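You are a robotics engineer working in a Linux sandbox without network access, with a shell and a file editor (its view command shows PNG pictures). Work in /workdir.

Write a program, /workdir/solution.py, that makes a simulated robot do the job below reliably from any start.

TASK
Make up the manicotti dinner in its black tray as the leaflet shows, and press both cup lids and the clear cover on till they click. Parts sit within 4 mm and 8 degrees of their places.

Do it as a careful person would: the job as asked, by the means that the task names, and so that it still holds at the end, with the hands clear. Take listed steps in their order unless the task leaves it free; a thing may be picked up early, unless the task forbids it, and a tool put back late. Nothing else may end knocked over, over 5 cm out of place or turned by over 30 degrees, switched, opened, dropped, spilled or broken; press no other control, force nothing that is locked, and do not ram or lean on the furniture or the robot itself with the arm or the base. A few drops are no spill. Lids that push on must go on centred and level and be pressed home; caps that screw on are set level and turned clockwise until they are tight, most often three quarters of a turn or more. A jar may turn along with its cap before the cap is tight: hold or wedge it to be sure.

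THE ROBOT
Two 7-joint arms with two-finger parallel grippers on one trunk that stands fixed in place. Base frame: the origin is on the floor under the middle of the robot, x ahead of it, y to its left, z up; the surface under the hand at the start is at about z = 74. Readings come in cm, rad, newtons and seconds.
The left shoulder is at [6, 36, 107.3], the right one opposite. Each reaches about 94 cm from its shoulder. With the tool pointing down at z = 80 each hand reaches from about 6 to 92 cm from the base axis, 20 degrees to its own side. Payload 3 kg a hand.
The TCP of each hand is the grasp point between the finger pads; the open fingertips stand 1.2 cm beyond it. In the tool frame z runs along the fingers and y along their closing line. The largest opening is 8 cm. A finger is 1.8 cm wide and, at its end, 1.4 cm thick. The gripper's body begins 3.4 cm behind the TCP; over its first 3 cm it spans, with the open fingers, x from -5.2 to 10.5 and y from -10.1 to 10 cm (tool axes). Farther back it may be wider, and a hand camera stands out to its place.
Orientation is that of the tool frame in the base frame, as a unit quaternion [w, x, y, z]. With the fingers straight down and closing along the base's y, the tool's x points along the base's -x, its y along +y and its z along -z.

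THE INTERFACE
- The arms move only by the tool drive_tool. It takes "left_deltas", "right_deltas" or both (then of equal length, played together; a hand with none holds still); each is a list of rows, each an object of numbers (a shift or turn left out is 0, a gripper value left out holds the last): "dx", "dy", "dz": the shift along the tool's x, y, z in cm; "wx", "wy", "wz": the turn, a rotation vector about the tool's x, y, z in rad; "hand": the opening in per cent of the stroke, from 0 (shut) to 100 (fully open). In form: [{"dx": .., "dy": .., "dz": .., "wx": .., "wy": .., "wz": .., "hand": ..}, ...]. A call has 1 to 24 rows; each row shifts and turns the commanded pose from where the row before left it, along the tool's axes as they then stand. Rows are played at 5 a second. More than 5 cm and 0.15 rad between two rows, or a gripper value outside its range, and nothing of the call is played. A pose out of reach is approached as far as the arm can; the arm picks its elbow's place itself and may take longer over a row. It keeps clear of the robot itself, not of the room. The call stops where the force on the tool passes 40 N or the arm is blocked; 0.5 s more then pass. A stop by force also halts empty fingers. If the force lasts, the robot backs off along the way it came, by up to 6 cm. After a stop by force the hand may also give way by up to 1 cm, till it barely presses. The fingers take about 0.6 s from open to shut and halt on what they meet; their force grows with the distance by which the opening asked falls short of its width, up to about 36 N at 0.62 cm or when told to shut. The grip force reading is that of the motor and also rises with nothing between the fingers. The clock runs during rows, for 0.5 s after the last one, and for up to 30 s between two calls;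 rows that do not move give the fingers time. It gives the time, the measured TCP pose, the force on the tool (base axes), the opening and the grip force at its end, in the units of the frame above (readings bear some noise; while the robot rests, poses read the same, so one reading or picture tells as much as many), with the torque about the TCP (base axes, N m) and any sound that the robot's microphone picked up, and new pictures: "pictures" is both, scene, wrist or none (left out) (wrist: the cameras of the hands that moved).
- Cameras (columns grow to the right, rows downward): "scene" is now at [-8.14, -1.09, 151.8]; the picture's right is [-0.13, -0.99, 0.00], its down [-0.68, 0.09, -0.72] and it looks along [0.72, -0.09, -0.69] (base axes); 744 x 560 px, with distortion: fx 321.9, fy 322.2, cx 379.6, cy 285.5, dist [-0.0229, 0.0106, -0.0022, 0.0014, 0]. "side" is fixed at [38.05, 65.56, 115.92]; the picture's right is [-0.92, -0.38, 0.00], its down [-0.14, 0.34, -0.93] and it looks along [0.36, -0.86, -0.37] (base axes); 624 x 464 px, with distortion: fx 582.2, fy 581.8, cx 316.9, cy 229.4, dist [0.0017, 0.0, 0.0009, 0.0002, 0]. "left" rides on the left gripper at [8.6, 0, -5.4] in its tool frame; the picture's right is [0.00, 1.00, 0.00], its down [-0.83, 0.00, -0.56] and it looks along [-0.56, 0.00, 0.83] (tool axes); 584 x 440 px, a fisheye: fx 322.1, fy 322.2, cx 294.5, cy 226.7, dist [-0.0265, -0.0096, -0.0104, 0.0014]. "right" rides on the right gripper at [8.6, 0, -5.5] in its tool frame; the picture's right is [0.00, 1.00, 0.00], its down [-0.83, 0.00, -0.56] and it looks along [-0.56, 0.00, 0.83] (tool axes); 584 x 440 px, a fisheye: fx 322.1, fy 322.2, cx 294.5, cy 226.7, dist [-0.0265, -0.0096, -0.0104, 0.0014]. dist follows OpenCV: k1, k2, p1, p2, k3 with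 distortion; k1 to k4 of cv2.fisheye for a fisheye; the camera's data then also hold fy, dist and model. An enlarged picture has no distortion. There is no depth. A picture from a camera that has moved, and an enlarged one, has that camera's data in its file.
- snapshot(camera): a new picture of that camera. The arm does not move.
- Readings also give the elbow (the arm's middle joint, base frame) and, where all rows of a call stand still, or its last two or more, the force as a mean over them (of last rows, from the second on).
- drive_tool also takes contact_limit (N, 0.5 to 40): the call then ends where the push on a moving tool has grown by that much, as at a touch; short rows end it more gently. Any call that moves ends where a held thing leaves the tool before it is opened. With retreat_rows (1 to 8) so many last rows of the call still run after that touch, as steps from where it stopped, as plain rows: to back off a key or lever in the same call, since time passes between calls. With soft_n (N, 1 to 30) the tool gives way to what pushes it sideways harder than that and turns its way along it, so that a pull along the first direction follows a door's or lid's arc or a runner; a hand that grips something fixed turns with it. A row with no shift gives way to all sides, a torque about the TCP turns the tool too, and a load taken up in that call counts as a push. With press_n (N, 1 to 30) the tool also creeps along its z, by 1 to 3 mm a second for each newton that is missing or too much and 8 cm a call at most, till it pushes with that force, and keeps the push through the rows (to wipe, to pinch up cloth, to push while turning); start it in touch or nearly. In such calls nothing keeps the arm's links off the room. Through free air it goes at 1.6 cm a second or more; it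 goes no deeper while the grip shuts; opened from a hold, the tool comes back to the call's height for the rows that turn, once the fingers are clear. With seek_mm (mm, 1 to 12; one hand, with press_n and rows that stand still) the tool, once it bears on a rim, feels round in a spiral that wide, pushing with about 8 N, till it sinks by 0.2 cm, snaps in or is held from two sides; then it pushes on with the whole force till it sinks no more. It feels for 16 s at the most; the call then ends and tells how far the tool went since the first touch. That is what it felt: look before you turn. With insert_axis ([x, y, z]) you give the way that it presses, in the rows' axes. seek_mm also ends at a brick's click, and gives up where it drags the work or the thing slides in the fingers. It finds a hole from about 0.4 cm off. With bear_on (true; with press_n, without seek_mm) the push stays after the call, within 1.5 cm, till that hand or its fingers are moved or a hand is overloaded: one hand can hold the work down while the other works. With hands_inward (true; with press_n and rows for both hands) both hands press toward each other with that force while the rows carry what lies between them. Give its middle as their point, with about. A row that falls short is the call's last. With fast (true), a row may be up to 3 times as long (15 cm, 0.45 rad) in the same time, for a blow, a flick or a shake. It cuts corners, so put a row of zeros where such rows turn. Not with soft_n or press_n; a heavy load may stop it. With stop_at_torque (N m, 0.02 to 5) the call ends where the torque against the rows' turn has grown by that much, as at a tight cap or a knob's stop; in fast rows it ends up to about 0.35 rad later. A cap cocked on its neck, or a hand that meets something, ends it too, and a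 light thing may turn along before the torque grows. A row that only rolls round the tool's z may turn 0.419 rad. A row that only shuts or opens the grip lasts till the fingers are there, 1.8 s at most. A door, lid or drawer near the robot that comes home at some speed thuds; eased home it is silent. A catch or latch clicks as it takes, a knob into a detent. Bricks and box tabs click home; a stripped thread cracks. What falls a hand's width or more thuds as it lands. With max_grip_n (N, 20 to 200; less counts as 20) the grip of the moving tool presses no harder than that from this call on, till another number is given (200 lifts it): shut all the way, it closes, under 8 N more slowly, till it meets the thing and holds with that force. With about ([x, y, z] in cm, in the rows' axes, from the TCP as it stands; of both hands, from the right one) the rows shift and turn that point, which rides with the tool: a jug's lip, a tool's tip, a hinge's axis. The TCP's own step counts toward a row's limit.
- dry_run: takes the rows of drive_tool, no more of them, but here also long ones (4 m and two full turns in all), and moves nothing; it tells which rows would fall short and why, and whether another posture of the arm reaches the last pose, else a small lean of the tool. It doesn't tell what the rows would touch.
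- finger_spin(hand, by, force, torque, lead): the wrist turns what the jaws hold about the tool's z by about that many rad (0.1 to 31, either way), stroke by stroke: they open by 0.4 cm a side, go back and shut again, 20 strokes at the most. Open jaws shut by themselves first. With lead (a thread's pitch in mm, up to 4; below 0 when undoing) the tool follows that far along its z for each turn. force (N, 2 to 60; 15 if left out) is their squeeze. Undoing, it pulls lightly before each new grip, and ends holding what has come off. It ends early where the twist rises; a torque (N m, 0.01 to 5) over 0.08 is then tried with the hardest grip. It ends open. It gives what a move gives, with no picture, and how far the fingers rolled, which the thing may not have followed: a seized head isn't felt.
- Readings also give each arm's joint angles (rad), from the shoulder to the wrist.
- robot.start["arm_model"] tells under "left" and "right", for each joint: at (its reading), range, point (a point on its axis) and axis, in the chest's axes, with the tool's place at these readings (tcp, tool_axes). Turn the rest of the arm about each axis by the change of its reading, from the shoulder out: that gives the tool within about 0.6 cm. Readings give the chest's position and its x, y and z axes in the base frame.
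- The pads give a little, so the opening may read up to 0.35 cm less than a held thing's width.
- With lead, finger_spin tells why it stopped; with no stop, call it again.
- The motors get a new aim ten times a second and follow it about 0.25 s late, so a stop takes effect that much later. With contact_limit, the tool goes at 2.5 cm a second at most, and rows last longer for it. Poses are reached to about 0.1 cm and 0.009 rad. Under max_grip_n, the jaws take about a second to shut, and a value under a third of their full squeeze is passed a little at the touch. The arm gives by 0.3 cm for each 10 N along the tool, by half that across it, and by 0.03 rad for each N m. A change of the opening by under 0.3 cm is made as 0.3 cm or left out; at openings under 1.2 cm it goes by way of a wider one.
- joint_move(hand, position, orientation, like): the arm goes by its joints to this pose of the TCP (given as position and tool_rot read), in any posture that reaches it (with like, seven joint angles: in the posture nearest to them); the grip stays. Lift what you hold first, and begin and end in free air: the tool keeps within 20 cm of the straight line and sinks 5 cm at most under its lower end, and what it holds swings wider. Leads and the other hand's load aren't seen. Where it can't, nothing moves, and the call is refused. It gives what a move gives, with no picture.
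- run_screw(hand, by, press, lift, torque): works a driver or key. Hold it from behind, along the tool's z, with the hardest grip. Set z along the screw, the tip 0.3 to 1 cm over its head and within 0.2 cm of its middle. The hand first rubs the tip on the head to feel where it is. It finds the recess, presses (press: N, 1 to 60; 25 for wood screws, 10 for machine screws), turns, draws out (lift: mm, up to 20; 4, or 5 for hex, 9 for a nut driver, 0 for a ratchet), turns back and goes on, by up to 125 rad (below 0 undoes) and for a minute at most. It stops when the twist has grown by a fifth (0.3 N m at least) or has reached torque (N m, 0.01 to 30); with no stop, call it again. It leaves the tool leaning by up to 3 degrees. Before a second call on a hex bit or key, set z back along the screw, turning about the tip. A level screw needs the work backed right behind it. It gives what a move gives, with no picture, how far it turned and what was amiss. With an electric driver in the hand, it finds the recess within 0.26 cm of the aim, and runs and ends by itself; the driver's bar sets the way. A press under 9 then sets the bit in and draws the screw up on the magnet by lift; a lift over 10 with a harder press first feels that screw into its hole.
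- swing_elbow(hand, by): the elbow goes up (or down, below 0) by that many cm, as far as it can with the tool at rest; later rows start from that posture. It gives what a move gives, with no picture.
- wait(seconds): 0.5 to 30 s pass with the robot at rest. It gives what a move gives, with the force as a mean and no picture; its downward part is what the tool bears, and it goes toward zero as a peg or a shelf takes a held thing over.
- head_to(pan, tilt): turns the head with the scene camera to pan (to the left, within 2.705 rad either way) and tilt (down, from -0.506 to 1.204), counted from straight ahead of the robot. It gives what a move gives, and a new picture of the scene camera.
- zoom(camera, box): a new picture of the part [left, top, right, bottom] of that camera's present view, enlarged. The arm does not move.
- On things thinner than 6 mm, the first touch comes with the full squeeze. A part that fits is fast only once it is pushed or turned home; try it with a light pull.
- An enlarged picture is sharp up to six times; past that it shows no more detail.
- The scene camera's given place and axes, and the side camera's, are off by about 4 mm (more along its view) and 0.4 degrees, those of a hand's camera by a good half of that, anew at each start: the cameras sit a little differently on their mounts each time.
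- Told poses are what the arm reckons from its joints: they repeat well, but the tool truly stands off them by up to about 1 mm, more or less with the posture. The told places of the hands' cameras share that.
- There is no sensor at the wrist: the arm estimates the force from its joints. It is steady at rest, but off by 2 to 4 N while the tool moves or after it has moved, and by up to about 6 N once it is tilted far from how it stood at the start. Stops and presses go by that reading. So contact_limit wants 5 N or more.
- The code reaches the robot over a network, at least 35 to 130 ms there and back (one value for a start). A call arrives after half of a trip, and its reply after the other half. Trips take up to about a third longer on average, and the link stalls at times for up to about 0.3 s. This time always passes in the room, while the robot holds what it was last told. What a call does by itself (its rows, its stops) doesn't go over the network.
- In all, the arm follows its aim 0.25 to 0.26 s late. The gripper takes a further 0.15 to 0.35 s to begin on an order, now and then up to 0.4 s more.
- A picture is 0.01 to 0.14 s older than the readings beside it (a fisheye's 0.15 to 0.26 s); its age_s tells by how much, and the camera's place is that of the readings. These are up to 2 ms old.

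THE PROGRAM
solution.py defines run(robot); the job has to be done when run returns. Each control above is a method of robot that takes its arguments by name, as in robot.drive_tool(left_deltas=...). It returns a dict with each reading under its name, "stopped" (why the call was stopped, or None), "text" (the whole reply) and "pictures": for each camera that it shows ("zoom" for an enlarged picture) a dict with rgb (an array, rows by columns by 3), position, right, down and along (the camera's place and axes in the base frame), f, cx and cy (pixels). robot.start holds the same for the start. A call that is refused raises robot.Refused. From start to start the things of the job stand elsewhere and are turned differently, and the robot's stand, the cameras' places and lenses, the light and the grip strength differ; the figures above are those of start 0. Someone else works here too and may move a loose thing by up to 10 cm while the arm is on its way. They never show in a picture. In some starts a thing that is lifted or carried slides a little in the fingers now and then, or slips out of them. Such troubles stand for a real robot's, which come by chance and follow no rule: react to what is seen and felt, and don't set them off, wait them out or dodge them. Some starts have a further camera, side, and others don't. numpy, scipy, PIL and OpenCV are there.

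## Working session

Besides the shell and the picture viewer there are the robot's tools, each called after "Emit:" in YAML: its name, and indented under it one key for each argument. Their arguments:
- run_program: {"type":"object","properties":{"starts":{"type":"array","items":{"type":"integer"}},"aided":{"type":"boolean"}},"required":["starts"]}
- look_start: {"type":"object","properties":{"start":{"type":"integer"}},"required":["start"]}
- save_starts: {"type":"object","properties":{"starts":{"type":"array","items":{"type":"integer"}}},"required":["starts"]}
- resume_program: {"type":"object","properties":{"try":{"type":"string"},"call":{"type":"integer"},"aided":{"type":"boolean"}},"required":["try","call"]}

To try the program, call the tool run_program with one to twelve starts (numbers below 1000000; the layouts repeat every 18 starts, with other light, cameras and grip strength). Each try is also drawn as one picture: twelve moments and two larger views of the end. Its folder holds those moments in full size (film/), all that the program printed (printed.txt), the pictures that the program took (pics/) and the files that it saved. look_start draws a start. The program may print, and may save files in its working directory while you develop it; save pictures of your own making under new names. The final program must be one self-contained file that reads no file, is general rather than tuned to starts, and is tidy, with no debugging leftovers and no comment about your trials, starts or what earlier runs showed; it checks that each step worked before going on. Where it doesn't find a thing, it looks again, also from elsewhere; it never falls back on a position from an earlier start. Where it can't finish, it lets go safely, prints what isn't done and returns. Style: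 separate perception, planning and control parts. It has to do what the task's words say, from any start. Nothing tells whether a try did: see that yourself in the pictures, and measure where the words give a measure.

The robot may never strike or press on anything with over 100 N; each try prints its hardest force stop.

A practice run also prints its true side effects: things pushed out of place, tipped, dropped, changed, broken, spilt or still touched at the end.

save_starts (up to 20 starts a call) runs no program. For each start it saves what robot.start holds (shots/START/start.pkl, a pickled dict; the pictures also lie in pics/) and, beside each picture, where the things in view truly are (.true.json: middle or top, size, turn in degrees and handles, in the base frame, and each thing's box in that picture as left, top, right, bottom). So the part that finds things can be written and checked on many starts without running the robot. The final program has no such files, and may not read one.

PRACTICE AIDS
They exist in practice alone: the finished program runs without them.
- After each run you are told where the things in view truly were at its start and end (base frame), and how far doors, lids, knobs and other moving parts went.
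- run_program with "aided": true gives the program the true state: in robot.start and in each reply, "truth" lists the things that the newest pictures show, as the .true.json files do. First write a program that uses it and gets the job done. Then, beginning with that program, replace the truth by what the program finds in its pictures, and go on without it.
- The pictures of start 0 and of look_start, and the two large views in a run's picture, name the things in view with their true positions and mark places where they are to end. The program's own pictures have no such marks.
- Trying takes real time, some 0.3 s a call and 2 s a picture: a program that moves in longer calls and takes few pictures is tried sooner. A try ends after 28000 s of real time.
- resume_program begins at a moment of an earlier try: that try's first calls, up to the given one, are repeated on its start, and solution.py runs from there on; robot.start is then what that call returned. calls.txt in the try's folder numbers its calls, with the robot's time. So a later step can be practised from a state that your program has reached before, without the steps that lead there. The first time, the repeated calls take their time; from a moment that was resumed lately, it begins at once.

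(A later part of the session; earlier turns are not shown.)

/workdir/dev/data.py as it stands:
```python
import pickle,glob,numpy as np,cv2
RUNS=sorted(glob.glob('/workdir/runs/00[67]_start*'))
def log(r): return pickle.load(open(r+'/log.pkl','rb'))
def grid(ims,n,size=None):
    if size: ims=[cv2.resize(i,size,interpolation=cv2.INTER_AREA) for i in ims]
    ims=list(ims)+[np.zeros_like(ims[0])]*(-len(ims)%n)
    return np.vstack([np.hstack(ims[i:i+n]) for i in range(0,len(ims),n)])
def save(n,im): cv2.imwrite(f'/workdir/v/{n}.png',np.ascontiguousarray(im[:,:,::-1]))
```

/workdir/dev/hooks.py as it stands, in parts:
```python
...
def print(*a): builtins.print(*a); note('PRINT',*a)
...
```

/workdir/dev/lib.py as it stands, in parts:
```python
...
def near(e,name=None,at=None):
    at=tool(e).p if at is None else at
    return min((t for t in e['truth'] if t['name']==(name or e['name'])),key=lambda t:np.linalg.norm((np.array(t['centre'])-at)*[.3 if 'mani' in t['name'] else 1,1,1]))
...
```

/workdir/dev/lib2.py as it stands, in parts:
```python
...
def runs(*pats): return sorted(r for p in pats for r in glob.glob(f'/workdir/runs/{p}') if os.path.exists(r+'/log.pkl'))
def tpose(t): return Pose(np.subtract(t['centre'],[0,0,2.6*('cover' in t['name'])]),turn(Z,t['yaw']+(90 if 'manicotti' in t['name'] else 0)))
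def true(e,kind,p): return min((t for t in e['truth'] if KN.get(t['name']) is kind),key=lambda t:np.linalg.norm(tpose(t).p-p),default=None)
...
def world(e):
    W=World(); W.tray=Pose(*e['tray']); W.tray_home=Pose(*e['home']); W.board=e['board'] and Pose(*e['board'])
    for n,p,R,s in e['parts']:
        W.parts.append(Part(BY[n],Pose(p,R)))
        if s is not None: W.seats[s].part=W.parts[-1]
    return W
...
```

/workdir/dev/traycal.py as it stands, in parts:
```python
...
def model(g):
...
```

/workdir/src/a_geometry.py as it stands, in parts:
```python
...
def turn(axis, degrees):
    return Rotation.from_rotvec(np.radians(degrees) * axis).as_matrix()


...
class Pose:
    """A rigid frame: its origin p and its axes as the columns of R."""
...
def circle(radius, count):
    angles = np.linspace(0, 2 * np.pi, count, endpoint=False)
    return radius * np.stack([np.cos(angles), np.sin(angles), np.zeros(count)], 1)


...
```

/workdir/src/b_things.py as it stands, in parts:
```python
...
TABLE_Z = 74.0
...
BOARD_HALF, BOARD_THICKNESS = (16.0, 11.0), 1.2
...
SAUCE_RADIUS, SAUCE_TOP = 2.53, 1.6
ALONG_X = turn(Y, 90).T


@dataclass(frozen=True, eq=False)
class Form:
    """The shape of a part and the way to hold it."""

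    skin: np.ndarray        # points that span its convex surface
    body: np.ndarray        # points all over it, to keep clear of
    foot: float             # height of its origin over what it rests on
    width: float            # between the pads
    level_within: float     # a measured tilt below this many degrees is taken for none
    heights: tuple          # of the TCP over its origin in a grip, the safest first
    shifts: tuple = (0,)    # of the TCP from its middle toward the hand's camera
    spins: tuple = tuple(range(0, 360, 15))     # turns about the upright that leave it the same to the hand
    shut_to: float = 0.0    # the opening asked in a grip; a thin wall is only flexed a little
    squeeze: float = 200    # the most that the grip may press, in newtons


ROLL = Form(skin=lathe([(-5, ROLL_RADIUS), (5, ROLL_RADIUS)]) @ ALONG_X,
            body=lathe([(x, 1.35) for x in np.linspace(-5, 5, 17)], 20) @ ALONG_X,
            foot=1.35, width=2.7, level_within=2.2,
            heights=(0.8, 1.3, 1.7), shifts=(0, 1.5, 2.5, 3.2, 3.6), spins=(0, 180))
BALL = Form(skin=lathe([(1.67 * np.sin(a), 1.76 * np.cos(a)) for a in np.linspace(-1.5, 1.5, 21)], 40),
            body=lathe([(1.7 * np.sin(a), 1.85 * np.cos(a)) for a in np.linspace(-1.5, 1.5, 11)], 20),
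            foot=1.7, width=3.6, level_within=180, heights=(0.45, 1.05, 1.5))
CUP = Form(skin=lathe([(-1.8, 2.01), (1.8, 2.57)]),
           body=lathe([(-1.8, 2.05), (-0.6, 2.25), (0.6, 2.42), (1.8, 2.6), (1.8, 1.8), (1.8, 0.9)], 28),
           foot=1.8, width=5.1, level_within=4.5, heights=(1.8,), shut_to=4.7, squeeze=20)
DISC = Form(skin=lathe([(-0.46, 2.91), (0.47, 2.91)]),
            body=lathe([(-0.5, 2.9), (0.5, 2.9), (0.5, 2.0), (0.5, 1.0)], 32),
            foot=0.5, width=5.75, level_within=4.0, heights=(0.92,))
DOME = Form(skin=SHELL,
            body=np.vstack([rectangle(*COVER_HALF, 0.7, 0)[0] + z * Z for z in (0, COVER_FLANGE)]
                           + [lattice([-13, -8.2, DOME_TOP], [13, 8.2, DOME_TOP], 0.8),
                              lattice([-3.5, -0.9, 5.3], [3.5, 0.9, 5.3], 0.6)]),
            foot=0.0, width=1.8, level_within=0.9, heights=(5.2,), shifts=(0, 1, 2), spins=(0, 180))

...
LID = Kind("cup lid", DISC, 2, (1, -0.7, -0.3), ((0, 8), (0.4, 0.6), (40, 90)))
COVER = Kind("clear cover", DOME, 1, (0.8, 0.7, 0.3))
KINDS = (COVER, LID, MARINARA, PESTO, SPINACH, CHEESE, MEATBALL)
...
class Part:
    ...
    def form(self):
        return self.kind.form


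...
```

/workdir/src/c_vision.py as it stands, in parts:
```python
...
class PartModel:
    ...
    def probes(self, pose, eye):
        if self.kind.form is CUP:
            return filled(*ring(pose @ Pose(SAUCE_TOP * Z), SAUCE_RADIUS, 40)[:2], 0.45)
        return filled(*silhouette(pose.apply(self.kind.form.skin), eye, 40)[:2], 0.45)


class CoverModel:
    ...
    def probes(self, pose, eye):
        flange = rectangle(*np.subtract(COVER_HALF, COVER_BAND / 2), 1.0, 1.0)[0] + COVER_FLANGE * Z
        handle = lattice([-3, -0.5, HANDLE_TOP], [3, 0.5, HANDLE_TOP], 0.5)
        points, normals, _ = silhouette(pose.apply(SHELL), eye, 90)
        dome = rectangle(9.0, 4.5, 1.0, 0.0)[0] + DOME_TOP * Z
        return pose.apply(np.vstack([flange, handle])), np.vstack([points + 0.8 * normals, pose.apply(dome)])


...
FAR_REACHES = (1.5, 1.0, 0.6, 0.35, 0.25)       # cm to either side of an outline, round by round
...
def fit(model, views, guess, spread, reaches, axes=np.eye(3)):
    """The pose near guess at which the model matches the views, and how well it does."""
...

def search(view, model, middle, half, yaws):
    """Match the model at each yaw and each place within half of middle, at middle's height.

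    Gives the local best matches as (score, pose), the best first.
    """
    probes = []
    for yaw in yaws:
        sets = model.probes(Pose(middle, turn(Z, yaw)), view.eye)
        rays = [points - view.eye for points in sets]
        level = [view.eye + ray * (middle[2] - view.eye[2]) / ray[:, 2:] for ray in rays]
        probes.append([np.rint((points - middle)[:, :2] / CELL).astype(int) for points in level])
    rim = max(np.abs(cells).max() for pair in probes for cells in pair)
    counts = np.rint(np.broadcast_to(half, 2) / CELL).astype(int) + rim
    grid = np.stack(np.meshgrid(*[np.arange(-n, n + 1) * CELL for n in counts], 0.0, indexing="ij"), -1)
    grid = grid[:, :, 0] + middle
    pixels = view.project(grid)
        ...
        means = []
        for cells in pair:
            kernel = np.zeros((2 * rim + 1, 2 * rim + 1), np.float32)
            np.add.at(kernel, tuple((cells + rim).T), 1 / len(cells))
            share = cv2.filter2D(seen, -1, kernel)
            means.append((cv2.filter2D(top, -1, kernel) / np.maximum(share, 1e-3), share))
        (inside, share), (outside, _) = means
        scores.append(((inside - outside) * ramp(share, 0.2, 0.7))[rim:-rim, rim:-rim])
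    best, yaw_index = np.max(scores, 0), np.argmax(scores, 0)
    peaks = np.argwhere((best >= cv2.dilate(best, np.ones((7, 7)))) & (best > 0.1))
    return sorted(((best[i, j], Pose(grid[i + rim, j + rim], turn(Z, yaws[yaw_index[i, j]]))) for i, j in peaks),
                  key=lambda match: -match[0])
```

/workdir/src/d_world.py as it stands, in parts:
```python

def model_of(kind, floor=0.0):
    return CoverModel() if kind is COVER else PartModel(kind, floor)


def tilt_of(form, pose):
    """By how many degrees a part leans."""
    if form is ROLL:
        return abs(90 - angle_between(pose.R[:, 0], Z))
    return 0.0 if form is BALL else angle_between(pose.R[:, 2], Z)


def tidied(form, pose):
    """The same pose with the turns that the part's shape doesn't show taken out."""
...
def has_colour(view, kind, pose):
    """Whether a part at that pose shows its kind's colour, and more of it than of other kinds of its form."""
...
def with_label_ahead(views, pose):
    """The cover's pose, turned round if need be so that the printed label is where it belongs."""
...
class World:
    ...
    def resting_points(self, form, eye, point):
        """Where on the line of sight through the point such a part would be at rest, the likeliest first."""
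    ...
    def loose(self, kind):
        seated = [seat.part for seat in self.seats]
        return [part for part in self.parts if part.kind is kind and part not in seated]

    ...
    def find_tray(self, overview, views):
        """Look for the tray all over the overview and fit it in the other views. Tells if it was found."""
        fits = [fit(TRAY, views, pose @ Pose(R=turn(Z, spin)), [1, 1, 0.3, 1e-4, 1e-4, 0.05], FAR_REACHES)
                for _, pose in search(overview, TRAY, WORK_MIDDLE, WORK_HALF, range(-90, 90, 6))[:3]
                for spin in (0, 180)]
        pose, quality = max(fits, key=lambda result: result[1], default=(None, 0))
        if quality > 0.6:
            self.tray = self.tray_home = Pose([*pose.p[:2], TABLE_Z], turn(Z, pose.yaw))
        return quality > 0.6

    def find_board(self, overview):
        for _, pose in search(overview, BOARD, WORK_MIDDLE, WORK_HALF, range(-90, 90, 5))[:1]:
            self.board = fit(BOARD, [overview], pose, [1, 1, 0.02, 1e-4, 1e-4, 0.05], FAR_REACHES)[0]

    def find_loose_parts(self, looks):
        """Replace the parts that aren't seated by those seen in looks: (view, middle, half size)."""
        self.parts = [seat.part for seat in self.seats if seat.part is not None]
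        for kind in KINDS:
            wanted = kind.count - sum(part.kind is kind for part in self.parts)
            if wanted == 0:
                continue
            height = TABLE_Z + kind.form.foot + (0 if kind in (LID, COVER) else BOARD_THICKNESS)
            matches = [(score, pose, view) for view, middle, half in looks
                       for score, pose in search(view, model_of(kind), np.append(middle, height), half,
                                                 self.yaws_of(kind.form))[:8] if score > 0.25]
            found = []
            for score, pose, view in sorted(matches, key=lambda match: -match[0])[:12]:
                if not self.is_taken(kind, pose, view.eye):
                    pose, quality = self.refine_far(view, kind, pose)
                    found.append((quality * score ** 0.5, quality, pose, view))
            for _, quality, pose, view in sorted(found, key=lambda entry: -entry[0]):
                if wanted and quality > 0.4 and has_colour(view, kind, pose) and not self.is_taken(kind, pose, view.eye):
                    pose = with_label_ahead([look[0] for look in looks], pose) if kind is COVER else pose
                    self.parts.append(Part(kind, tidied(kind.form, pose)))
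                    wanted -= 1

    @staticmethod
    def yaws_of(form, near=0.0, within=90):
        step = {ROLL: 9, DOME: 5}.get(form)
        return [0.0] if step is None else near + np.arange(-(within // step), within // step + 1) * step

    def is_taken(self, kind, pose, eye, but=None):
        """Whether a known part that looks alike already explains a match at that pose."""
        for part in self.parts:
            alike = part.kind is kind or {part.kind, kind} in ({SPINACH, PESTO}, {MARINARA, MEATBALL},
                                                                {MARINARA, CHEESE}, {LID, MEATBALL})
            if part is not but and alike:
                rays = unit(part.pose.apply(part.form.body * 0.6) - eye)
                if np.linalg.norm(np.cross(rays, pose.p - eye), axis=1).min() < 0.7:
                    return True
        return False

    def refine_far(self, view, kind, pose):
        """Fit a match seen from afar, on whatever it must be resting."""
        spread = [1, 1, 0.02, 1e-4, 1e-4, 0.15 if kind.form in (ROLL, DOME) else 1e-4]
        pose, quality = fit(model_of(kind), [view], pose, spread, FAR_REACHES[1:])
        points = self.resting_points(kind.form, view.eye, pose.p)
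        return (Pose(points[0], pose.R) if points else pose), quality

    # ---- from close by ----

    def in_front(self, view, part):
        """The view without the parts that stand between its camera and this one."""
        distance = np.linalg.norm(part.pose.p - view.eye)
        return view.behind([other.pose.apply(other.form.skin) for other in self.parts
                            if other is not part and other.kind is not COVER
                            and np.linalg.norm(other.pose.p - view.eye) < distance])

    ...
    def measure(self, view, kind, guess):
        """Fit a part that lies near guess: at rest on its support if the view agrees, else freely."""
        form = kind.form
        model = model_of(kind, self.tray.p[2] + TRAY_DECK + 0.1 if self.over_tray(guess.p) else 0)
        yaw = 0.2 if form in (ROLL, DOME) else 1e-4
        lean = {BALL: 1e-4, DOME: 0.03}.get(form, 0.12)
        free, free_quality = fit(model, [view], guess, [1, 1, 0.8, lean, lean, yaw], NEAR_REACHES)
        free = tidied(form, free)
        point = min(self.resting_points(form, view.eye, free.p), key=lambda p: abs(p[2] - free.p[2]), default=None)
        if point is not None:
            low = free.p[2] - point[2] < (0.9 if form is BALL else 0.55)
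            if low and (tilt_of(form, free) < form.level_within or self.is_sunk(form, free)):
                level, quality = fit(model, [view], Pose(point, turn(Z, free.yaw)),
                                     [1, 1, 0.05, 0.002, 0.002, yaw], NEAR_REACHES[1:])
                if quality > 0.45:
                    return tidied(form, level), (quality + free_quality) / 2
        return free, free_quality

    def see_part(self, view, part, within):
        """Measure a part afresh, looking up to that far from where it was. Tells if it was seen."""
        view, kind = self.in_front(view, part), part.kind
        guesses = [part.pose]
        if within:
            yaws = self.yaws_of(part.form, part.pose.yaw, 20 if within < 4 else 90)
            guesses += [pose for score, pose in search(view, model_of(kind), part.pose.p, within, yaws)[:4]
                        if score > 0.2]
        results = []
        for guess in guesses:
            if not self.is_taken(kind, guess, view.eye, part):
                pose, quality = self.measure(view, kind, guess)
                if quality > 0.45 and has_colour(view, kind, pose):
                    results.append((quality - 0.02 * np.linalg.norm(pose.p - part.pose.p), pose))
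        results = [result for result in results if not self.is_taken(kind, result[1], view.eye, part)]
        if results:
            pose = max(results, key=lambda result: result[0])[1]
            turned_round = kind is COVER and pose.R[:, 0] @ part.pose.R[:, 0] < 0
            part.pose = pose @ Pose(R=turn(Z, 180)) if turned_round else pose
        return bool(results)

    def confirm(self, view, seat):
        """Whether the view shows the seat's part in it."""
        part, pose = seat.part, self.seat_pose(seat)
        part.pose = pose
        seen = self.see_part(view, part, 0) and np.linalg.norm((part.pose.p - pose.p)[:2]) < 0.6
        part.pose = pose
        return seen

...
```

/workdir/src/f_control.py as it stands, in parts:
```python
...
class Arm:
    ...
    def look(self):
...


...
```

View /workdir/v/cv1.png

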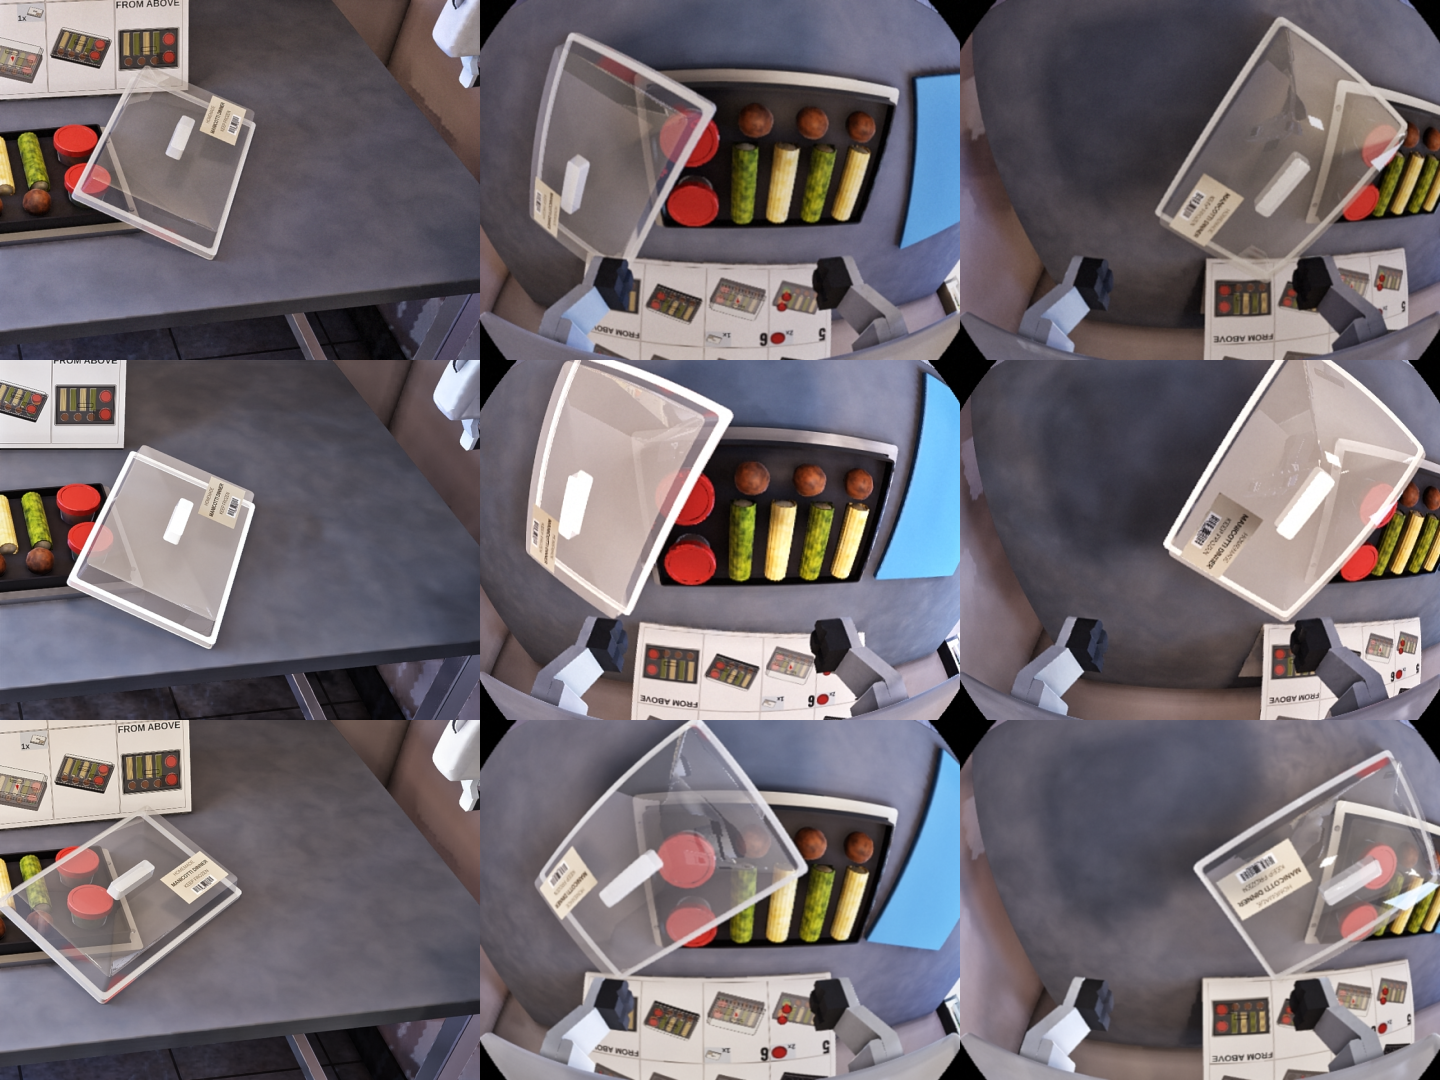

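```bash
cd /workdir && grep -n "DRAG" runs/020*/out.txt | cut -c1-200; grep -n -B14 -A12 "no hand can take" runs/020_start34/out.txt | grep -v "tray True" | cut -c1-220; for s in 34 35 36 37 38 39; do awk '/DROP|left the tool/{f=1} f&&/see (close_in|free)/{print FILENAME, $0; f=0}' runs/020_start$s/out.txt | sed -E 's/runs.020_start//; s/.out.txt//' | cut -c1-190; done
```

```text
runs/020_start34/out.txt:252:[421 675s] DRAG cup lid [ 75.61 -21.18  75.62] None
239-[400 642s]   see check 90 marinara cup 3.0 True [ 81.77 -23.35  76.23] 0 moved [-0.    0.12  0.02] ERR [-0.03 -0.05  0.03] yaw 0.0 tilt 0.0/0 
240-[400 642s]   checked True off [-0.    0.12  0.02] click False
241-[403 646s]   see close_in 91 cup lid 11.0 True [ 60.35 -23.21  74.47] -0 moved [ 0.05  0.02 -0.03] ERR [ 0.05 -0.01 -0.03] yaw 0.0 tilt 0.0/0 
242-[406 648s]   see close_in 92 cup lid 3.0 True [ 60.35 -23.23  74.48] -0 moved [ 0.   -0.01  0.  ] ERR [ 0.05 -0.03 -0.02] yaw 0.0 tilt 0.0/0 
243-[406 648s] MOVE cup lid right -> top of the marinara cup cost 0.0 | [ 60.35 -23.23  75.4 ] yaw 15 pitch -0 room 2.00 reach 23.6 | [ 81.78 -23.47  78.88] yaw 15 pitch 0 room 2.00 reach 3.5
244-[409 653s]   felt [ 0.01 -0.04  0.06] 0.44 [-0.5, 0.9, 2.2]
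245-[410 655s]   gripped 5.72 29.0 [ 0.02  0.05 -0.01]
246-[410 655s] DROP at row 13
247-[411 659s] PRINT cup lid for the top of the marinara cup: the part slipped out of the fingers; looking again
248-[418 666s]   loose clear cover [ 76.49 -42.78  74.  ] ERR [0.09 0.02 0.  ] yaw 0.2 tilt 0.0/0 
249-[418 666s]   loose cup lid [ 60.38 -14.03  74.5 ] ERR [-0.02 -0.03  0.  ] yaw 0.0 tilt 0.0/0 
250-[418 666s]   loose cup lid [ 77.1  -24.31  75.71] ERR [ 2.9  -0.91 -2.49] yaw 0.0 tilt 0.0/9 BIG
251-[421 675s]   see free 97 cup lid 11.0 True [ 75.61 -21.18  75.62] 0 moved [-1.49  3.13 -0.09] ERR [ 1.41  2.22 -2.58] yaw 0.0 tilt 8.0/9 BIG
252-[421 675s] DRAG cup lid [ 75.61 -21.18  75.62] None
253:[421 675s] PRINT cup lid for the top of the marinara cup: no hand can take it; looking again
254-[427 682s]   loose clear cover [ 76.49 -42.78  74.  ] ERR [0.09 0.02 0.  ] yaw 0.2 tilt 0.0/0 
255-[427 682s]   loose cup lid [ 60.38 -14.03  74.5 ] ERR [-0.02 -0.03  0.  ] yaw 0.0 tilt 0.0/0 
256-[427 682s]   loose cup lid [ 77.1  -24.3   75.71] ERR [ 2.9  -0.9  -2.49] yaw 0.0 tilt 0.0/9 BIG
257-[430 692s]   see free 102 cup lid 11.0 True [ 74.13 -23.43  77.96] 0 moved [-2.97  0.88  2.26] ERR [-0.07 -0.03 -0.24] yaw 0.0 tilt 0.0/9 
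258-[433 694s]   see close_in 103 cup lid 11.0 True [ 74.12 -23.43  78.39] 0 moved [-0.01  0.    0.43] ERR [-0.08 -0.03  0.19] yaw 0.0 tilt 9.5/9 
259-[436 697s]   see close_in 104 cup lid 3.0 True [ 74.14 -23.42  78.35] 0 moved [ 0.01  0.01 -0.05] ERR [-0.06 -0.02  0.15] yaw 0.0 tilt 9.3/9 
260-[436 697s] MOVE cup lid right -> top of the marinara cup cost 0.0 | [ 74.28 -23.43  79.26] yaw 15 pitch -9 room 2.00 reach 7.7 | [ 81.78 -23.47  78.88] yaw 15 pitch 0 room 2.00 reach 3.5
261-[439 703s]   felt [ 0.01  0.03 -0.11] 0.08 [-0.3, 0.0, 1.3]
262-[440 706s]   gripped 5.71 28.9 [ 0.02  0.03 -0.09]
263-[443 709s]   held 105 [-0.03 -0.01  0.01] 0.0 q0.93 ERR [0.04 0.01 0.05] yaw 0.0 tilt 0.3/0 
264-[443 709s]   tray False [ 0.05 -0.01  0.01] 0.02
265-[445 713s]    drive_tool {'contact_limit': 5} [81.74, -23.46, 78.99] [0.2, 0.1, 2.6] stopped in row 9 (right hand): the force on the tool changed by as much as was asked; the  []
34 [187 306s]   see close_in 44 cheese manicotti 11.0 True [82.14  5.55 75.35] -1 moved [-0.18  0.02 -0.  ] ERR [ 0.14  0.05 -0.05] yaw -0.4 tilt 0.0/7 
34 [249 402s]   see close_in 58 meatball 11.0 True [ 72.53 -10.51  76.11] 0 moved [-0.2   0.08  0.  ] ERR [ 0.13  0.09 -0.09] yaw 0.0 tilt 0.0/0 
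34 [267 431s]   see close_in 64 meatball 11.0 True [ 73.67 -14.44  76.91] 0 moved [-0.04 -0.02 -0.  ] ERR [ 0.17 -0.04 -0.09] yaw 0.0 tilt 0.0/0 
34 [328 526s]   see close_in 78 meatball 11.0 True [72.35 -4.6  76.1 ] 0 moved [-0.12 -0.05  0.01] ERR [ 0.15 -0.   -0.1 ] yaw 0.0 tilt 0.0/0 
34 [421 675s]   see free 97 cup lid 11.0 True [ 75.61 -21.18  75.62] 0 moved [-1.49  3.13 -0.09] ERR [ 1.41  2.22 -2.58] yaw 0.0 tilt 8.0/9 BIG
34 [474 756s]   see close_in 113 cup lid 11.0 True [ 61.98 -15.53  74.47] 0 moved [ 0.06  0.03 -0.03] ERR [ 0.08 -0.03 -0.03] yaw 0.0 tilt 0.0/0 
34 [516 818s]   see close_in 124 clear cover 11.0 True [ 76.29 -39.9   74.04] -6 moved [-0.04  0.01  0.04] ERR [-0.01  0.    0.04] yaw 0.1 tilt 0.0/0 
35 [51 90s]   see close_in 20 spinach manicotti 11.0 True [80.4  -3.75 75.76] 0 moved [0.02 0.01 0.01] ERR [ 0.1   0.05 -0.04] yaw 0.1 tilt 0.0/10 
35 [138 229s]   see close_in 38 spinach manicotti 11.0 True [80.38 -3.6  75.76] 1 moved [-0.02  0.02  0.01] ERR [ 0.08  0.1  -0.04] yaw 0.5 tilt 0.0/0 
35 [244 388s]   see close_in 60 meatball 11.0 True [72.36 -4.42 76.13] 0 moved [-0.25 -0.06  0.01] ERR [ 0.06  0.08 -0.07] yaw 0.0 tilt 0.0/0 
35 [262 417s]   see close_in 66 meatball 11.0 True [ 72.27 -10.47  76.13] 0 moved [-0.11 -0.02  0.  ] ERR [ 0.07  0.03 -0.07] yaw 0.0 tilt 0.0/0 
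35 [383 589s]   see close_in 90 cup lid 11.0 True [ 60.76 -28.51  74.46] -0 moved [ 0.02 -0.01 -0.04] ERR [ 0.06 -0.01 -0.04] yaw 0.0 tilt 0.0/0 
35 [401 619s]   see close_in 96 cup lid 11.0 True [ 81.8  -23.4   77.99] -0 moved [ 0.1  -0.12  0.04] ERR [ 0.1   0.   -0.01] yaw 0.0 tilt 0.0/0 
36 [51 90s]   see close_in 20 spinach manicotti 11.0 True [ 80.25 -13.05  75.77] -0 moved [0.02 0.   0.01] ERR [ 0.05 -0.05 -0.03] yaw -0.2 tilt 0.0/26 
36 [69 119s]   see close_in 26 spinach manicotti 11.0 True [ 80.21 -15.3   76.56] 0 moved [0.   0.01 0.01] ERR [ 0.01 -0.   -0.04] yaw 0.2 tilt 0.0/30 
36 [143 234s]   see close_in 46 cheese manicotti 11.0 True [81.84  7.35 76.56] -1 moved [-0.06  0.09  0.01] ERR [ 0.04  0.05 -0.04] yaw -0.4 tilt 0.0/1 
36 [251 404s]   see close_in 68 cheese manicotti 11.0 True [80.23  7.97 76.55] 0 moved [-0.02  0.1  -0.  ] ERR [ 0.13  0.07 -0.05] yaw 0.0 tilt 0.0/5 
36 [400 627s]   see close_in 98 cup lid 11.0 True [ 64.39 -24.03  74.95] -0 moved [-0.56  0.16  0.45] ERR [ 0.09 -0.03  0.05] yaw 0.0 tilt 5.2/9 
37 [75 125s]   see close_in 24 spinach manicotti 11.0 True [80.24 -5.8  76.56] 0 moved [-1.94  0.01  0.01] ERR [ 0.04 -0.   -0.04] yaw 0.0 tilt 0.0/0 
38 [75 128s]   see close_in 24 spinach manicotti 11.0 True [ 80.19 -10.25  76.58] 1 moved [ 0.03  0.06 -0.  ] ERR [-0.01  0.05 -0.02] yaw -0.4 tilt 0.0/7 
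38 [138 232s]   see close_in 38 cheese manicotti 11.0 True [80.32 -8.28 75.79] -0 moved [-0.13  0.02  0.02] ERR [ 0.02  0.02 -0.01] yaw -0.1 tilt 0.0/6 
38 [236 390s]   see close_in 62 cheese manicotti 11.0 True [81.52 13.36 76.55] 2 moved [-0.1  -0.04  0.  ] ERR [ 0.12 -0.04 -0.05] yaw -0.2 tilt 0.0/5 
38 [299 495s]   see close_in 76 meatball 11.0 True [72.23 11.42 76.91] 0 moved [ 0.   -0.08  0.01] ERR [ 0.03 -0.08  0.01] yaw 0.0 tilt 0.0/0 
38 [428 693s]   see close_in 102 cup lid 11.0 True [ 63.58 -15.5   74.47] -0 moved [ 0.05 -0.   -0.03] ERR [-0.02 -0.   -0.03] yaw 0.0 tilt 0.0/0 
38 [471 755s]   see close_in 113 clear cover 11.0 True [ 74.21 -46.35  74.02] -2 moved [ 0.1  -0.02  0.02] ERR [0.01 0.05 0.02] yaw -0.2 tilt 0.0/0 
38 [488 780s]   see close_in 119 clear cover 11.0 True [ 74.38 -46.25  74.03] -2 moved [ 0.1  -0.    0.03] ERR [-0.02  0.05  0.03] yaw -0.3 tilt 0.0/0 
39 [51 91s]   see close_in 20 spinach manicotti 11.0 True [77.97  7.31 76.54] -12 moved [ 0.09 -0.06 -0.01] ERR [ 0.07 -0.09 -0.06] yaw 0.4 tilt 0.0/0 
39 [93 160s]   see close_in 30 cheese manicotti 11.0 True [81.8  17.96 76.55] -14 moved [-0.03  0.02  0.  ] ERR [ 0.   -0.04 -0.05] yaw -0.0 tilt 0.0/156 
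39 [133 230s]   see close_in 40 cheese manicotti 11.0 True [77.98  7.28 76.55] -11 moved [-0.09 -0.    0.  ] ERR [-0.02 -0.12 -0.05] yaw 0.1 tilt 0.0/150 
39 [151 263s]   see close_in 46 cheese manicotti 11.0 True [77.32  7.14 76.55] -9 moved [-0.02  0.01  0.  ] ERR [ 0.02 -0.06 -0.05] yaw -0.3 tilt 0.0/150 
39 [169 295s]   see close_in 52 cheese manicotti 11.0 True [77.02  7.12 76.55] -9 moved [-0.03 -0.03  0.  ] ERR [ 0.02 -0.08 -0.05] yaw -0.2 tilt 0.0/150 
39 [299 507s]   see close_in 78 meatball 11.0 True [71.44 14.89 76.91] 0 moved [0.02 0.04 0.01] ERR [-0.06 -0.01  0.01] yaw 0.0 tilt 0.0/0 
```

```bash
cd /workdir && cat /tmp/reg.py; cat /tmp/a4.py | head -30; ls -la runs/020_start35/log.pkl; df -h /workdir | tail -1; cp -r src /tmp/src_020
```

```text
exec(open('/workdir/dev/lib2.py').read())
import collections
pats=sys.argv[1].split(','); only=sys.argv[2] if len(sys.argv)>2 else ''
S=collections.defaultdict(list); t0=time.time()
for r in runs(*pats):
    if r.endswith('009_start19'): continue
    L=log(r)
    for i,e in enumerate(L):
        cs=[c for c in e['calls'] if c[0]=='see_part' and c[2]]
        if not cs or not e['truth']: continue
        c=cs[0]; W=world(e); part=W.parts[c[1]]
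        if only not in part.kind.name: continue
        if part.kind is PESTO and r[-11:] in('009_start16','009_start18','009_start24','009_start25') and W.over_tray(part.pose.p): continue
        v=view(e)
        if e['tag']=='check' and part.kind is not COVER: W.see_tray(v)
        part.pose=Pose(*c[3])
        ok=W.see_part(v,part,c[2]); t=true(e,part.kind,part.pose.p)
        if t is None: continue
        d=part.pose.p-tpose(t).p; where='tray' if W.over_tray(tpose(t).p) else 'out'
        tl=tilt_of(part.form,part.pose)
        if ok and np.linalg.norm(d)<2: S[part.kind.name,where].append(d)
        if not ok or np.linalg.norm(d)>0.3 or tl>1: print(r[-11:],i,e['tag'],part.kind.name,ok,part.pose.p,'err',d,'tilt %.1f/%s'%(tl,t['tilt']))
for k,d in sorted(S.items()): d=np.array(d); print(k,len(d),'mean',d.mean(0),'sd',d.std(0),'max',np.abs(d).max(0))
print('%.0fs'%(time.time()-t0))
exec(open('/workdir/dev/lib2.py').read())
L=log('/workdir/runs/011_start33'); e=[e for e in L if e['tag']=='survey'][-1]; W=world(e)
p=W.loose(SPINACH)[0]; seat=W.seats[2]; t=time.time(); m=plan_move(W,p,seat,PARKED); print(time.time()-t,m.side,m.seat.name,m.cost,m.pick.tool.p-p.pose.p,m.pick.room)
t=time.time(); d=plan_drag(W,p); print(time.time()-t,d and (d.side,d.by))
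c=W.loose(CHEESE)[0]; p.pose=c.pose@Pose([0.5,-2.7,0]); print(plan_move(W,p,seat,PARKED)); t=time.time(); d=plan_drag(W,p); print(time.time()-t,d and (d.side,d.by))
-rw-r--r-- 1 agent agent 212957294 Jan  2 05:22 runs/020_start35/log.pkl
/dev/vda        252G  8.4G   73G  11% /
```

```bash
cd /workdir && python - <<'EOF'
def sub(p,*pairs):
    s=open(p).read()
    for a,b in zip(pairs[::2],pairs[1::2]):
        assert s.count(a)==1,(p,a,s.count(a))
        s=s.replace(a,b)
    open(p,'w').write(s)
open('/workdir/dev/sub.py','w').write('''def sub(p,*pairs):
    p='/workdir/src/'+p; s=open(p).read()
    for a,b in zip(pairs[::2],pairs[1::2]):
        assert s.count(a)==1,(p,a,s.count(a))
        s=s.replace(a,b)
    open(p,'w').write(s)
def between(p,a,b,new):
    p='/workdir/src/'+p; s=open(p).read()
    assert s.count(a)==1,(p,a,s.count(a)); i=s.index(a); j=s.index(b,i) if b else len(s)
    open(p,'w').write(s[:i]+new+s[j:])
''')
exec(open('/workdir/dev/sub.py').read())
sub('b_things.py',
'''    heights: tuple          # of the TCP''','''    leans: tuple            # turns by which it may lean when it has fallen on something
    heights: tuple          # of the TCP''',
'''            foot=1.35, width=2.7, level_within=2.2,
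''','''            foot=1.35, width=2.7, level_within=2.2, leans=(turn(Y, 14), turn(Y, -14)),
''',
'''level_within=180, heights''','''level_within=180, leans=(), heights''',
'''level_within=4.5, heights=(1.8,), shut_to''','''level_within=4.5, leans=LEANS_ALL_ROUND, heights=(1.8,), shut_to''',
'''level_within=4.0, heights''','''level_within=4.0, leans=LEANS_ALL_ROUND, heights''',
'''            foot=0.0, width=1.8, level_within=0.9, heights=(5.2,), shifts=(0, 1, 2), spins=(0, 180))''',
'''            foot=0.0, width=1.8, level_within=0.9, leans=(turn(X, 13), turn(X, -13), turn(Y, 8), turn(Y, -8)),
            heights=(5.2,), shifts=(0, 1, 2), spins=(0, 180))''',
'''ALONG_X = turn(Y, 90).T
''','''ALONG_X = turn(Y, 90).T
LEANS_ALL_ROUND = tuple(turn(axis, 22) for axis in circle(1, 6))
''')
sub('c_vision.py',
'''def search(view, model, middle, half, yaws):
    """Match the model at each yaw and each place''','''def search(view, model, middle, half, turns):
    """Match the model in each of the turns at each place''',
'''    for yaw in yaws:
        sets = model.probes(Pose(middle, turn(Z, yaw)), view.eye)''','''    for R in turns:
        sets = model.probes(Pose(middle, R), view.eye)''',
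'''    best, yaw_index = np.max(scores, 0), np.argmax(scores, 0)''','''    best, which = np.max(scores, 0), np.argmax(scores, 0)''',
'''Pose(grid[i + rim, j + rim], turn(Z, yaws[yaw_index[i, j]]))''','''Pose(grid[i + rim, j + rim], turns[which[i, j]])''')
sub('d_world.py',
'''def tilt_of(form, pose):''','''def yaws(step, near=0.0, within=90):
    return [turn(Z, near + i * step) for i in range(-(within // step), within // step + 1)]


def postures(form, fallen, near=0.0, within=90):
    """The turns in which to look for a part; a long one within so many degrees of the yaw near."""
    level = yaws({ROLL: 9, DOME: 5}[form], near, within) if form in (ROLL, DOME) else [np.eye(3)]
    return level + [R @ lean for R in level for lean in form.leans if fallen]


def tilt_of(form, pose):''',
'WORK_HALF, range(-90, 90, 6))[:3]','WORK_HALF, yaws(6))[:3]',
'WORK_HALF, range(-90, 90, 5))[:1]','WORK_HALF, yaws(5))[:1]')
between('d_world.py','    def find_loose_parts(self, looks):','    def is_taken(','''    def find_loose_parts(self, looks):
        """Replace the parts that aren't seated by those seen in looks: (view, middle, half size)."""
        self.parts = [seat.part for seat in self.seats if seat.part is not None]
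        for fallen, kind in itertools.product((False, True), KINDS):
            for pose, view in self.sightings(looks, kind, fallen) if self.lacks(kind) else ():
                if self.lacks(kind) and not self.is_taken(kind, pose, view.eye):
                    pose = with_label_ahead([look[0] for look in looks], pose) if kind is COVER else pose
                    self.parts.append(Part(kind, tidied(kind.form, pose)))

    def lacks(self, kind):
        return sum(part.kind is kind for part in self.parts) < kind.count

    def sightings(self, looks, kind, fallen):
        """Poses at which the looks show such a part, upright or fallen, each with its view; the surest first."""
        rise = FALLEN_RISE if fallen else 0 if kind in (LID, COVER) else BOARD_THICKNESS
        matches = [(score, pose, view) for view, middle, half in looks
                   for score, pose in search(view, model_of(kind), np.append(middle, TABLE_Z + kind.form.foot + rise),
                                             half, postures(kind.form, fallen))[:8] if score > 0.25]
        found = []
        for score, pose, view in sorted(matches, key=lambda match: -match[0])[:12]:
            if not self.is_taken(kind, pose, view.eye):
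                pose, quality = self.refine_far(view, kind, pose, fallen)
                if quality > 0.4 and has_colour(view, kind, pose):
                    found.append((quality * score ** 0.5, pose, view))
        return [entry[1:] for entry in sorted(found, key=lambda entry: -entry[0])]

''')
between('d_world.py','    def refine_far(','    # ---- from close by','''    def refine_far(self, view, kind, pose, fallen):
        """Fit a match seen from afar; if it is upright, on whatever it must be resting."""
        yaw = 0.15 if kind.form in (ROLL, DOME) else 1e-4
        if fallen:
            return fit(model_of(kind), [view], pose, [1, 1, 0.6, 0.12, 0.12, yaw], FAR_REACHES)
        pose, quality = fit(model_of(kind), [view], pose, [1, 1, 0.02, 1e-4, 1e-4, yaw], FAR_REACHES[1:])
        points = self.resting_points(kind.form, view.eye, pose.p)
        return (Pose(points[0], pose.R) if points else pose), quality

''')
between('d_world.py','    def see_part(self','    def confirm(','''    def guesses(self, view, part, within, fallen):
        """Poses up to that far from the part's at which the view may show it, upright or fallen on something."""
        point = part.pose.p
        heights = TABLE_Z + part.form.foot + np.array([0.5, 1, 1.5]) * FALLEN_RISE if fallen else point[2:]
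        turns = postures(part.form, fallen, part.pose.yaw, 20 if within < 4 else 90)
        return [pose for height in heights
                for score, pose in search(view, model_of(part.kind), np.append(point[:2], height), within, turns)[:4]
                if score > 0.2]

    def see_part(self, view, part, within):
        """Measure a part afresh, looking up to that far from where it was. Tells if it was seen."""
        view, kind = self.in_front(view, part), part.kind
        best, best_pose = 0, None
        for fallen in (None, False, True) if within else (None,):
            if fallen and best > CLEAR_QUALITY:
                break
            for guess in [part.pose] if fallen is None else self.guesses(view, part, within, fallen):
                if not self.is_taken(kind, guess, view.eye, part):
                    pose, quality = self.measure(view, kind, guess)
                    merit = quality - 0.02 * np.linalg.norm(pose.p - part.pose.p)
                    if (merit > best and quality > 0.45 and has_colour(view, kind, pose)
                            and not self.is_taken(kind, pose, view.eye, part)):
                        best, best_pose = merit, pose
        if best_pose is not None:
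            turned_round = kind is COVER and best_pose.R[:, 0] @ part.pose.R[:, 0] < 0
            part.pose = best_pose @ Pose(R=turn(Z, 180)) if turned_round else best_pose
        self.last=best
        return best_pose is not None

''')
sub('d_world.py','''

def model_of(''','''

FALLEN_RISE = 2.4       # about how high over the table a part lies that has fallen on the tray
CLEAR_QUALITY = 0.55    # a part that fits worse than this may have fallen


def model_of(''',
'{BALL: 1e-4, DOME: 0.03}','{BALL: 1e-4, DOME: 0.05}')
EOF
cat > /tmp/cv2.py <<'EOF'
exec(open('/workdir/dev/lib2.py').read())
# far survey regression: all surveys of the runs, head close-ups only
import collections
for r in runs(*sys.argv[1].split(',')):
    L=log(r); last=None
    for i,e in enumerate(L):
        if 'region' in e and i+2<len(L) and 'region' in L[i+2] and e['tag']=='survey' and e['tray']:
            key=str([t['centre'] for t in L[i-1]['truth']])
            if key==last: continue
            last=key
            W=world(e); looks=[(view(x),*x['region']) for x in L[i:i+3]]; t0=time.time(); W.find_loose_parts(looks); dt=time.time()-t0
            out=[]
            for p in W.parts:
                if p in W.loose(p.kind):
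                    t=true(L[i-1],p.kind,p.pose.p)
                    d=p.pose.p-tpose(t).p if t else np.ones(3)*99
                    if np.linalg.norm(d)>0.8: out.append('%s err %s tilt %.0f/%s'%(p.kind.name,d,tilt_of(p.form,p.pose),t and t['tilt']))
                    elif p.form in(DOME,CUP,DISC) and t['tilt']>3: out.append('ok %s err %s yaw %.0f/%.0f tilt %.0f/%s'%(p.kind.name,d,p.pose.yaw,t['yaw'],tilt_of(p.form,p.pose),t['tilt']))
            miss=[k.name for k in KINDS if W.lacks(k)]
            if out or miss: print(r[-11:],i,'%.1fs'%dt,'MISSING %s'%miss if miss else '',*out)
    del L
EOF
OPENBLAS_NUM_THREADS=1 timeout 550 python /tmp/cv2.py '020*,016_start19'
```

```text
Traceback (most recent call last):
  File "/tmp/cv2.py", line 1, in <module>
    exec(open('/workdir/dev/lib2.py').read())
    ~~~~^^^^^^^^^^^^^^^^^^^^^^^^^^^^^^^^^^^^^
  File "<string>", line 2, in <module>
  File "/workdir/dev/data.py", line 1, in <module>
    import pickle,glob,numpy as np,cv2
  File "/tmp/cv2.py", line 1, in <module>
    exec(open('/workdir/dev/lib2.py').read())
    ~~~~^^^^^^^^^^^^^^^^^^^^^^^^^^^^^^^^^^^^^
  File "<string>", line 2, in <module>
ImportError: cannot import name 'grid' from partially initialized module 'data' (most likely due to a circular import) (/workdir/dev/data.py)
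```

```bash
cd /workdir && mv /tmp/cv2.py dev/reg_far.py && cp /tmp/reg.py dev/reg_near.py && OPENBLAS_NUM_THREADS=1 timeout 550 python dev/reg_far.py '020*,016_start19'
```

```text
016_start19 11 4.0s  marinara cup err [ 1.26  0.39 -1.2 ] tilt 0/0 pesto cup err [ 1.24  0.25 -1.2 ] tilt 0/0 spinach manicotti err [ 1.58  0.22 -1.25] tilt 0/0 spinach manicotti err [ 1.61  0.3  -1.25] tilt 0/0 cheese manicotti err [ 1.62  0.36 -1.25] tilt 0/0 cheese manicotti err [ 1.67  0.43 -1.25] tilt 0/0 meatball err [ 1.48  0.28 -1.2 ] tilt 0/0 meatball err [ 1.44  0.17 -1.2 ] tilt 0/0 meatball err [ 1.42  0.39 -1.2 ] tilt 0/0
016_start19 68 2.6s MISSING ['marinara cup']
020_start34 11 4.0s  marinara cup err [ 1.22  0.44 -1.2 ] tilt 0/0 pesto cup err [ 1.12  0.2  -1.2 ] tilt 0/0 spinach manicotti err [ 1.48  0.16 -1.25] tilt 0/0 spinach manicotti err [ 1.53  0.32 -1.25] tilt 0/0 cheese manicotti err [ 1.68  0.41 -1.25] tilt 0/0 cheese manicotti err [ 1.7   0.39 -1.25] tilt 0/0 meatball err [ 1.39  0.4  -1.2 ] tilt 0/0 meatball err [ 1.38  0.31 -1.2 ] tilt 0/0 meatball err [ 1.33  0.21 -1.2 ] tilt 0/0
020_start34 94 2.4s  cup lid err [ 2.9  -0.91 -2.49] tilt 0/9
020_start35 11 3.9s  marinara cup err [ 1.19  0.38 -1.2 ] tilt 0/0 pesto cup err [ 1.19  0.23 -1.2 ] tilt 0/0 spinach manicotti err [ 1.48  0.36 -1.25] tilt 0/0 spinach manicotti err [ 1.46  0.22 -1.25] tilt 0/0 cheese manicotti err [ 1.54  0.37 -1.25] tilt 0/0 cheese manicotti err [ 1.51  0.49 -1.25] tilt 0/0 meatball err [ 1.32  0.25 -1.2 ] tilt 0/0 meatball err [ 1.26  0.44 -1.2 ] tilt 0/0 meatball err [ 1.39  0.24 -1.2 ] tilt 0/0
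020_start35 87 2.4s  cup lid err [ 1.02 -0.27 -1.6 ] tilt 0/35
020_start35 93 2.5s  cup lid err [ 2.43 -0.48 -1.6 ] tilt 0/35
020_start35 109 14.0s  ok clear cover err [0.3  0.64 0.04] yaw -29/-29 tilt 13/14
020_start36 11 4.1s  marinara cup err [ 1.12  0.3  -1.2 ] tilt 0/0 pesto cup err [ 1.11  0.17 -1.2 ] tilt 0/0 spinach manicotti err [ 1.35  0.1  -1.25] tilt 0/0 spinach manicotti err [ 1.39  0.19 -1.25] tilt 0/0 cheese manicotti err [ 1.53  0.22 -1.25] tilt 0/0 cheese manicotti err [ 1.53  0.28 -1.25] tilt 0/0 meatball err [ 1.28  0.2  -1.2 ] tilt 0/0 meatball err [ 1.22  0.31 -1.2 ] tilt 0/0 meatball err [ 1.22  0.13 -1.2 ] tilt 0/0
020_start36 95 2.5s  ok cup lid err [ 0.64 -0.2  -0.4 ] yaw -0/-100 tilt 0/9
020_start36 110 14.1s  ok clear cover err [ 0.42  0.5  -0.07] yaw -29/-29 tilt 14/14
020_start37 11 4.0s  clear cover err [ 1.98 -0.06  0.  ] tilt 0/0 cup lid err [1.78 0.08 0.  ] tilt 0/0 cup lid err [1.82 0.07 0.  ] tilt 0/0 marinara cup err [ 3.11  0.34 -1.2 ] tilt 0/0 pesto cup err [ 3.11  0.19 -1.2 ] tilt 0/0 spinach manicotti err [ 3.56  0.18 -1.25] tilt 0/0 spinach manicotti err [ 3.58  0.28 -1.25] tilt 0/0 cheese manicotti err [ 3.63  0.36 -1.25] tilt 0/0 cheese manicotti err [ 3.67  0.44 -1.25] tilt 0/0 meatball err [ 3.43  0.25 -1.2 ] tilt 0/0 meatball err [ 3.35  0.13 -1.2 ] tilt 0/0 meatball err [ 3.35  0.37 -1.2 ] tilt 0/0
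020_start37 21 3.9s  clear cover err [ 1.98 -0.06  0.  ] tilt 0/0 cup lid err [1.78 0.08 0.  ] tilt 0/0 cup lid err [1.82 0.07 0.  ] tilt 0/0 marinara cup err [ 1.93 -0.01  0.  ] tilt 0/0 pesto cup err [ 1.92 -0.01  0.  ] tilt 0/0 spinach manicotti err [ 1.98 -0.01 -0.05] tilt 0/0 spinach manicotti err [ 2.08  0.04 -0.05] tilt 0/0 cheese manicotti err [ 2.13  0.05 -0.05] tilt 0/0 cheese manicotti err [ 2.17  0.05 -0.05] tilt 0/0 meatball err [ 2.1  -0.02  0.  ] tilt 0/0 meatball err [ 2.02 -0.03  0.  ] tilt 0/0 meatball err [ 2.03 -0.01  0.  ] tilt 0/0
020_start37 39 4.0s  clear cover err [ 1.98 -0.06  0.  ] tilt 0/0 cup lid err [1.78 0.08 0.  ] tilt 0/0 cup lid err [1.82 0.07 0.  ] tilt 0/0 marinara cup err [ 1.93 -0.01  0.  ] tilt 0/0 pesto cup err [ 1.92 -0.01  0.  ] tilt 0/0 spinach manicotti err [ 1.98  0.   -0.05] tilt 0/90 cheese manicotti err [ 2.17  0.06 -0.05] tilt 0/0 meatball err [ 2.1  -0.02  0.  ] tilt 0/0 meatball err [ 2.02 -0.03  0.  ] tilt 0/0 meatball err [ 2.04 -0.01  0.  ] tilt 0/0
020_start38 11 4.0s  marinara cup err [ 1.24  0.41 -1.2 ] tilt 0/0 pesto cup err [ 1.15  0.25 -1.2 ] tilt 0/0 spinach manicotti err [ 1.54  0.19 -1.25] tilt 0/0 spinach manicotti err [ 1.51  0.29 -1.25] tilt 0/0 cheese manicotti err [ 1.71  0.45 -1.25] tilt 0/0 cheese manicotti err [ 1.69  0.53 -1.25] tilt 0/0 meatball err [ 1.45  0.41 -1.2 ] tilt 0/0 meatball err [ 1.44  0.49 -1.2 ] tilt 0/0 meatball err [ 1.41  0.28 -1.2 ] tilt 0/0
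020_start39 11 4.0s  marinara cup err [ 1.14  0.27 -1.2 ] tilt 0/0 pesto cup err [ 1.06  0.14 -1.2 ] tilt 0/0 spinach manicotti err [ 1.35  0.09 -1.25] tilt 0/0 spinach manicotti err [ 1.46  0.18 -1.25] tilt 0/0 cheese manicotti err [ 1.55  0.25 -1.25] tilt 0/0 cheese manicotti err [ 1.48  0.2  -1.25] tilt 0/0 meatball err [ 1.23  0.28 -1.2 ] tilt 0/0 meatball err [ 1.24  0.21 -1.2 ] tilt 0/0 meatball err [ 1.25  0.13 -1.2 ] tilt 0/0
020_start39 112 14.1s  ok clear cover err [ 0.64  0.24 -0.13] yaw -54/-54 tilt 14/14
```

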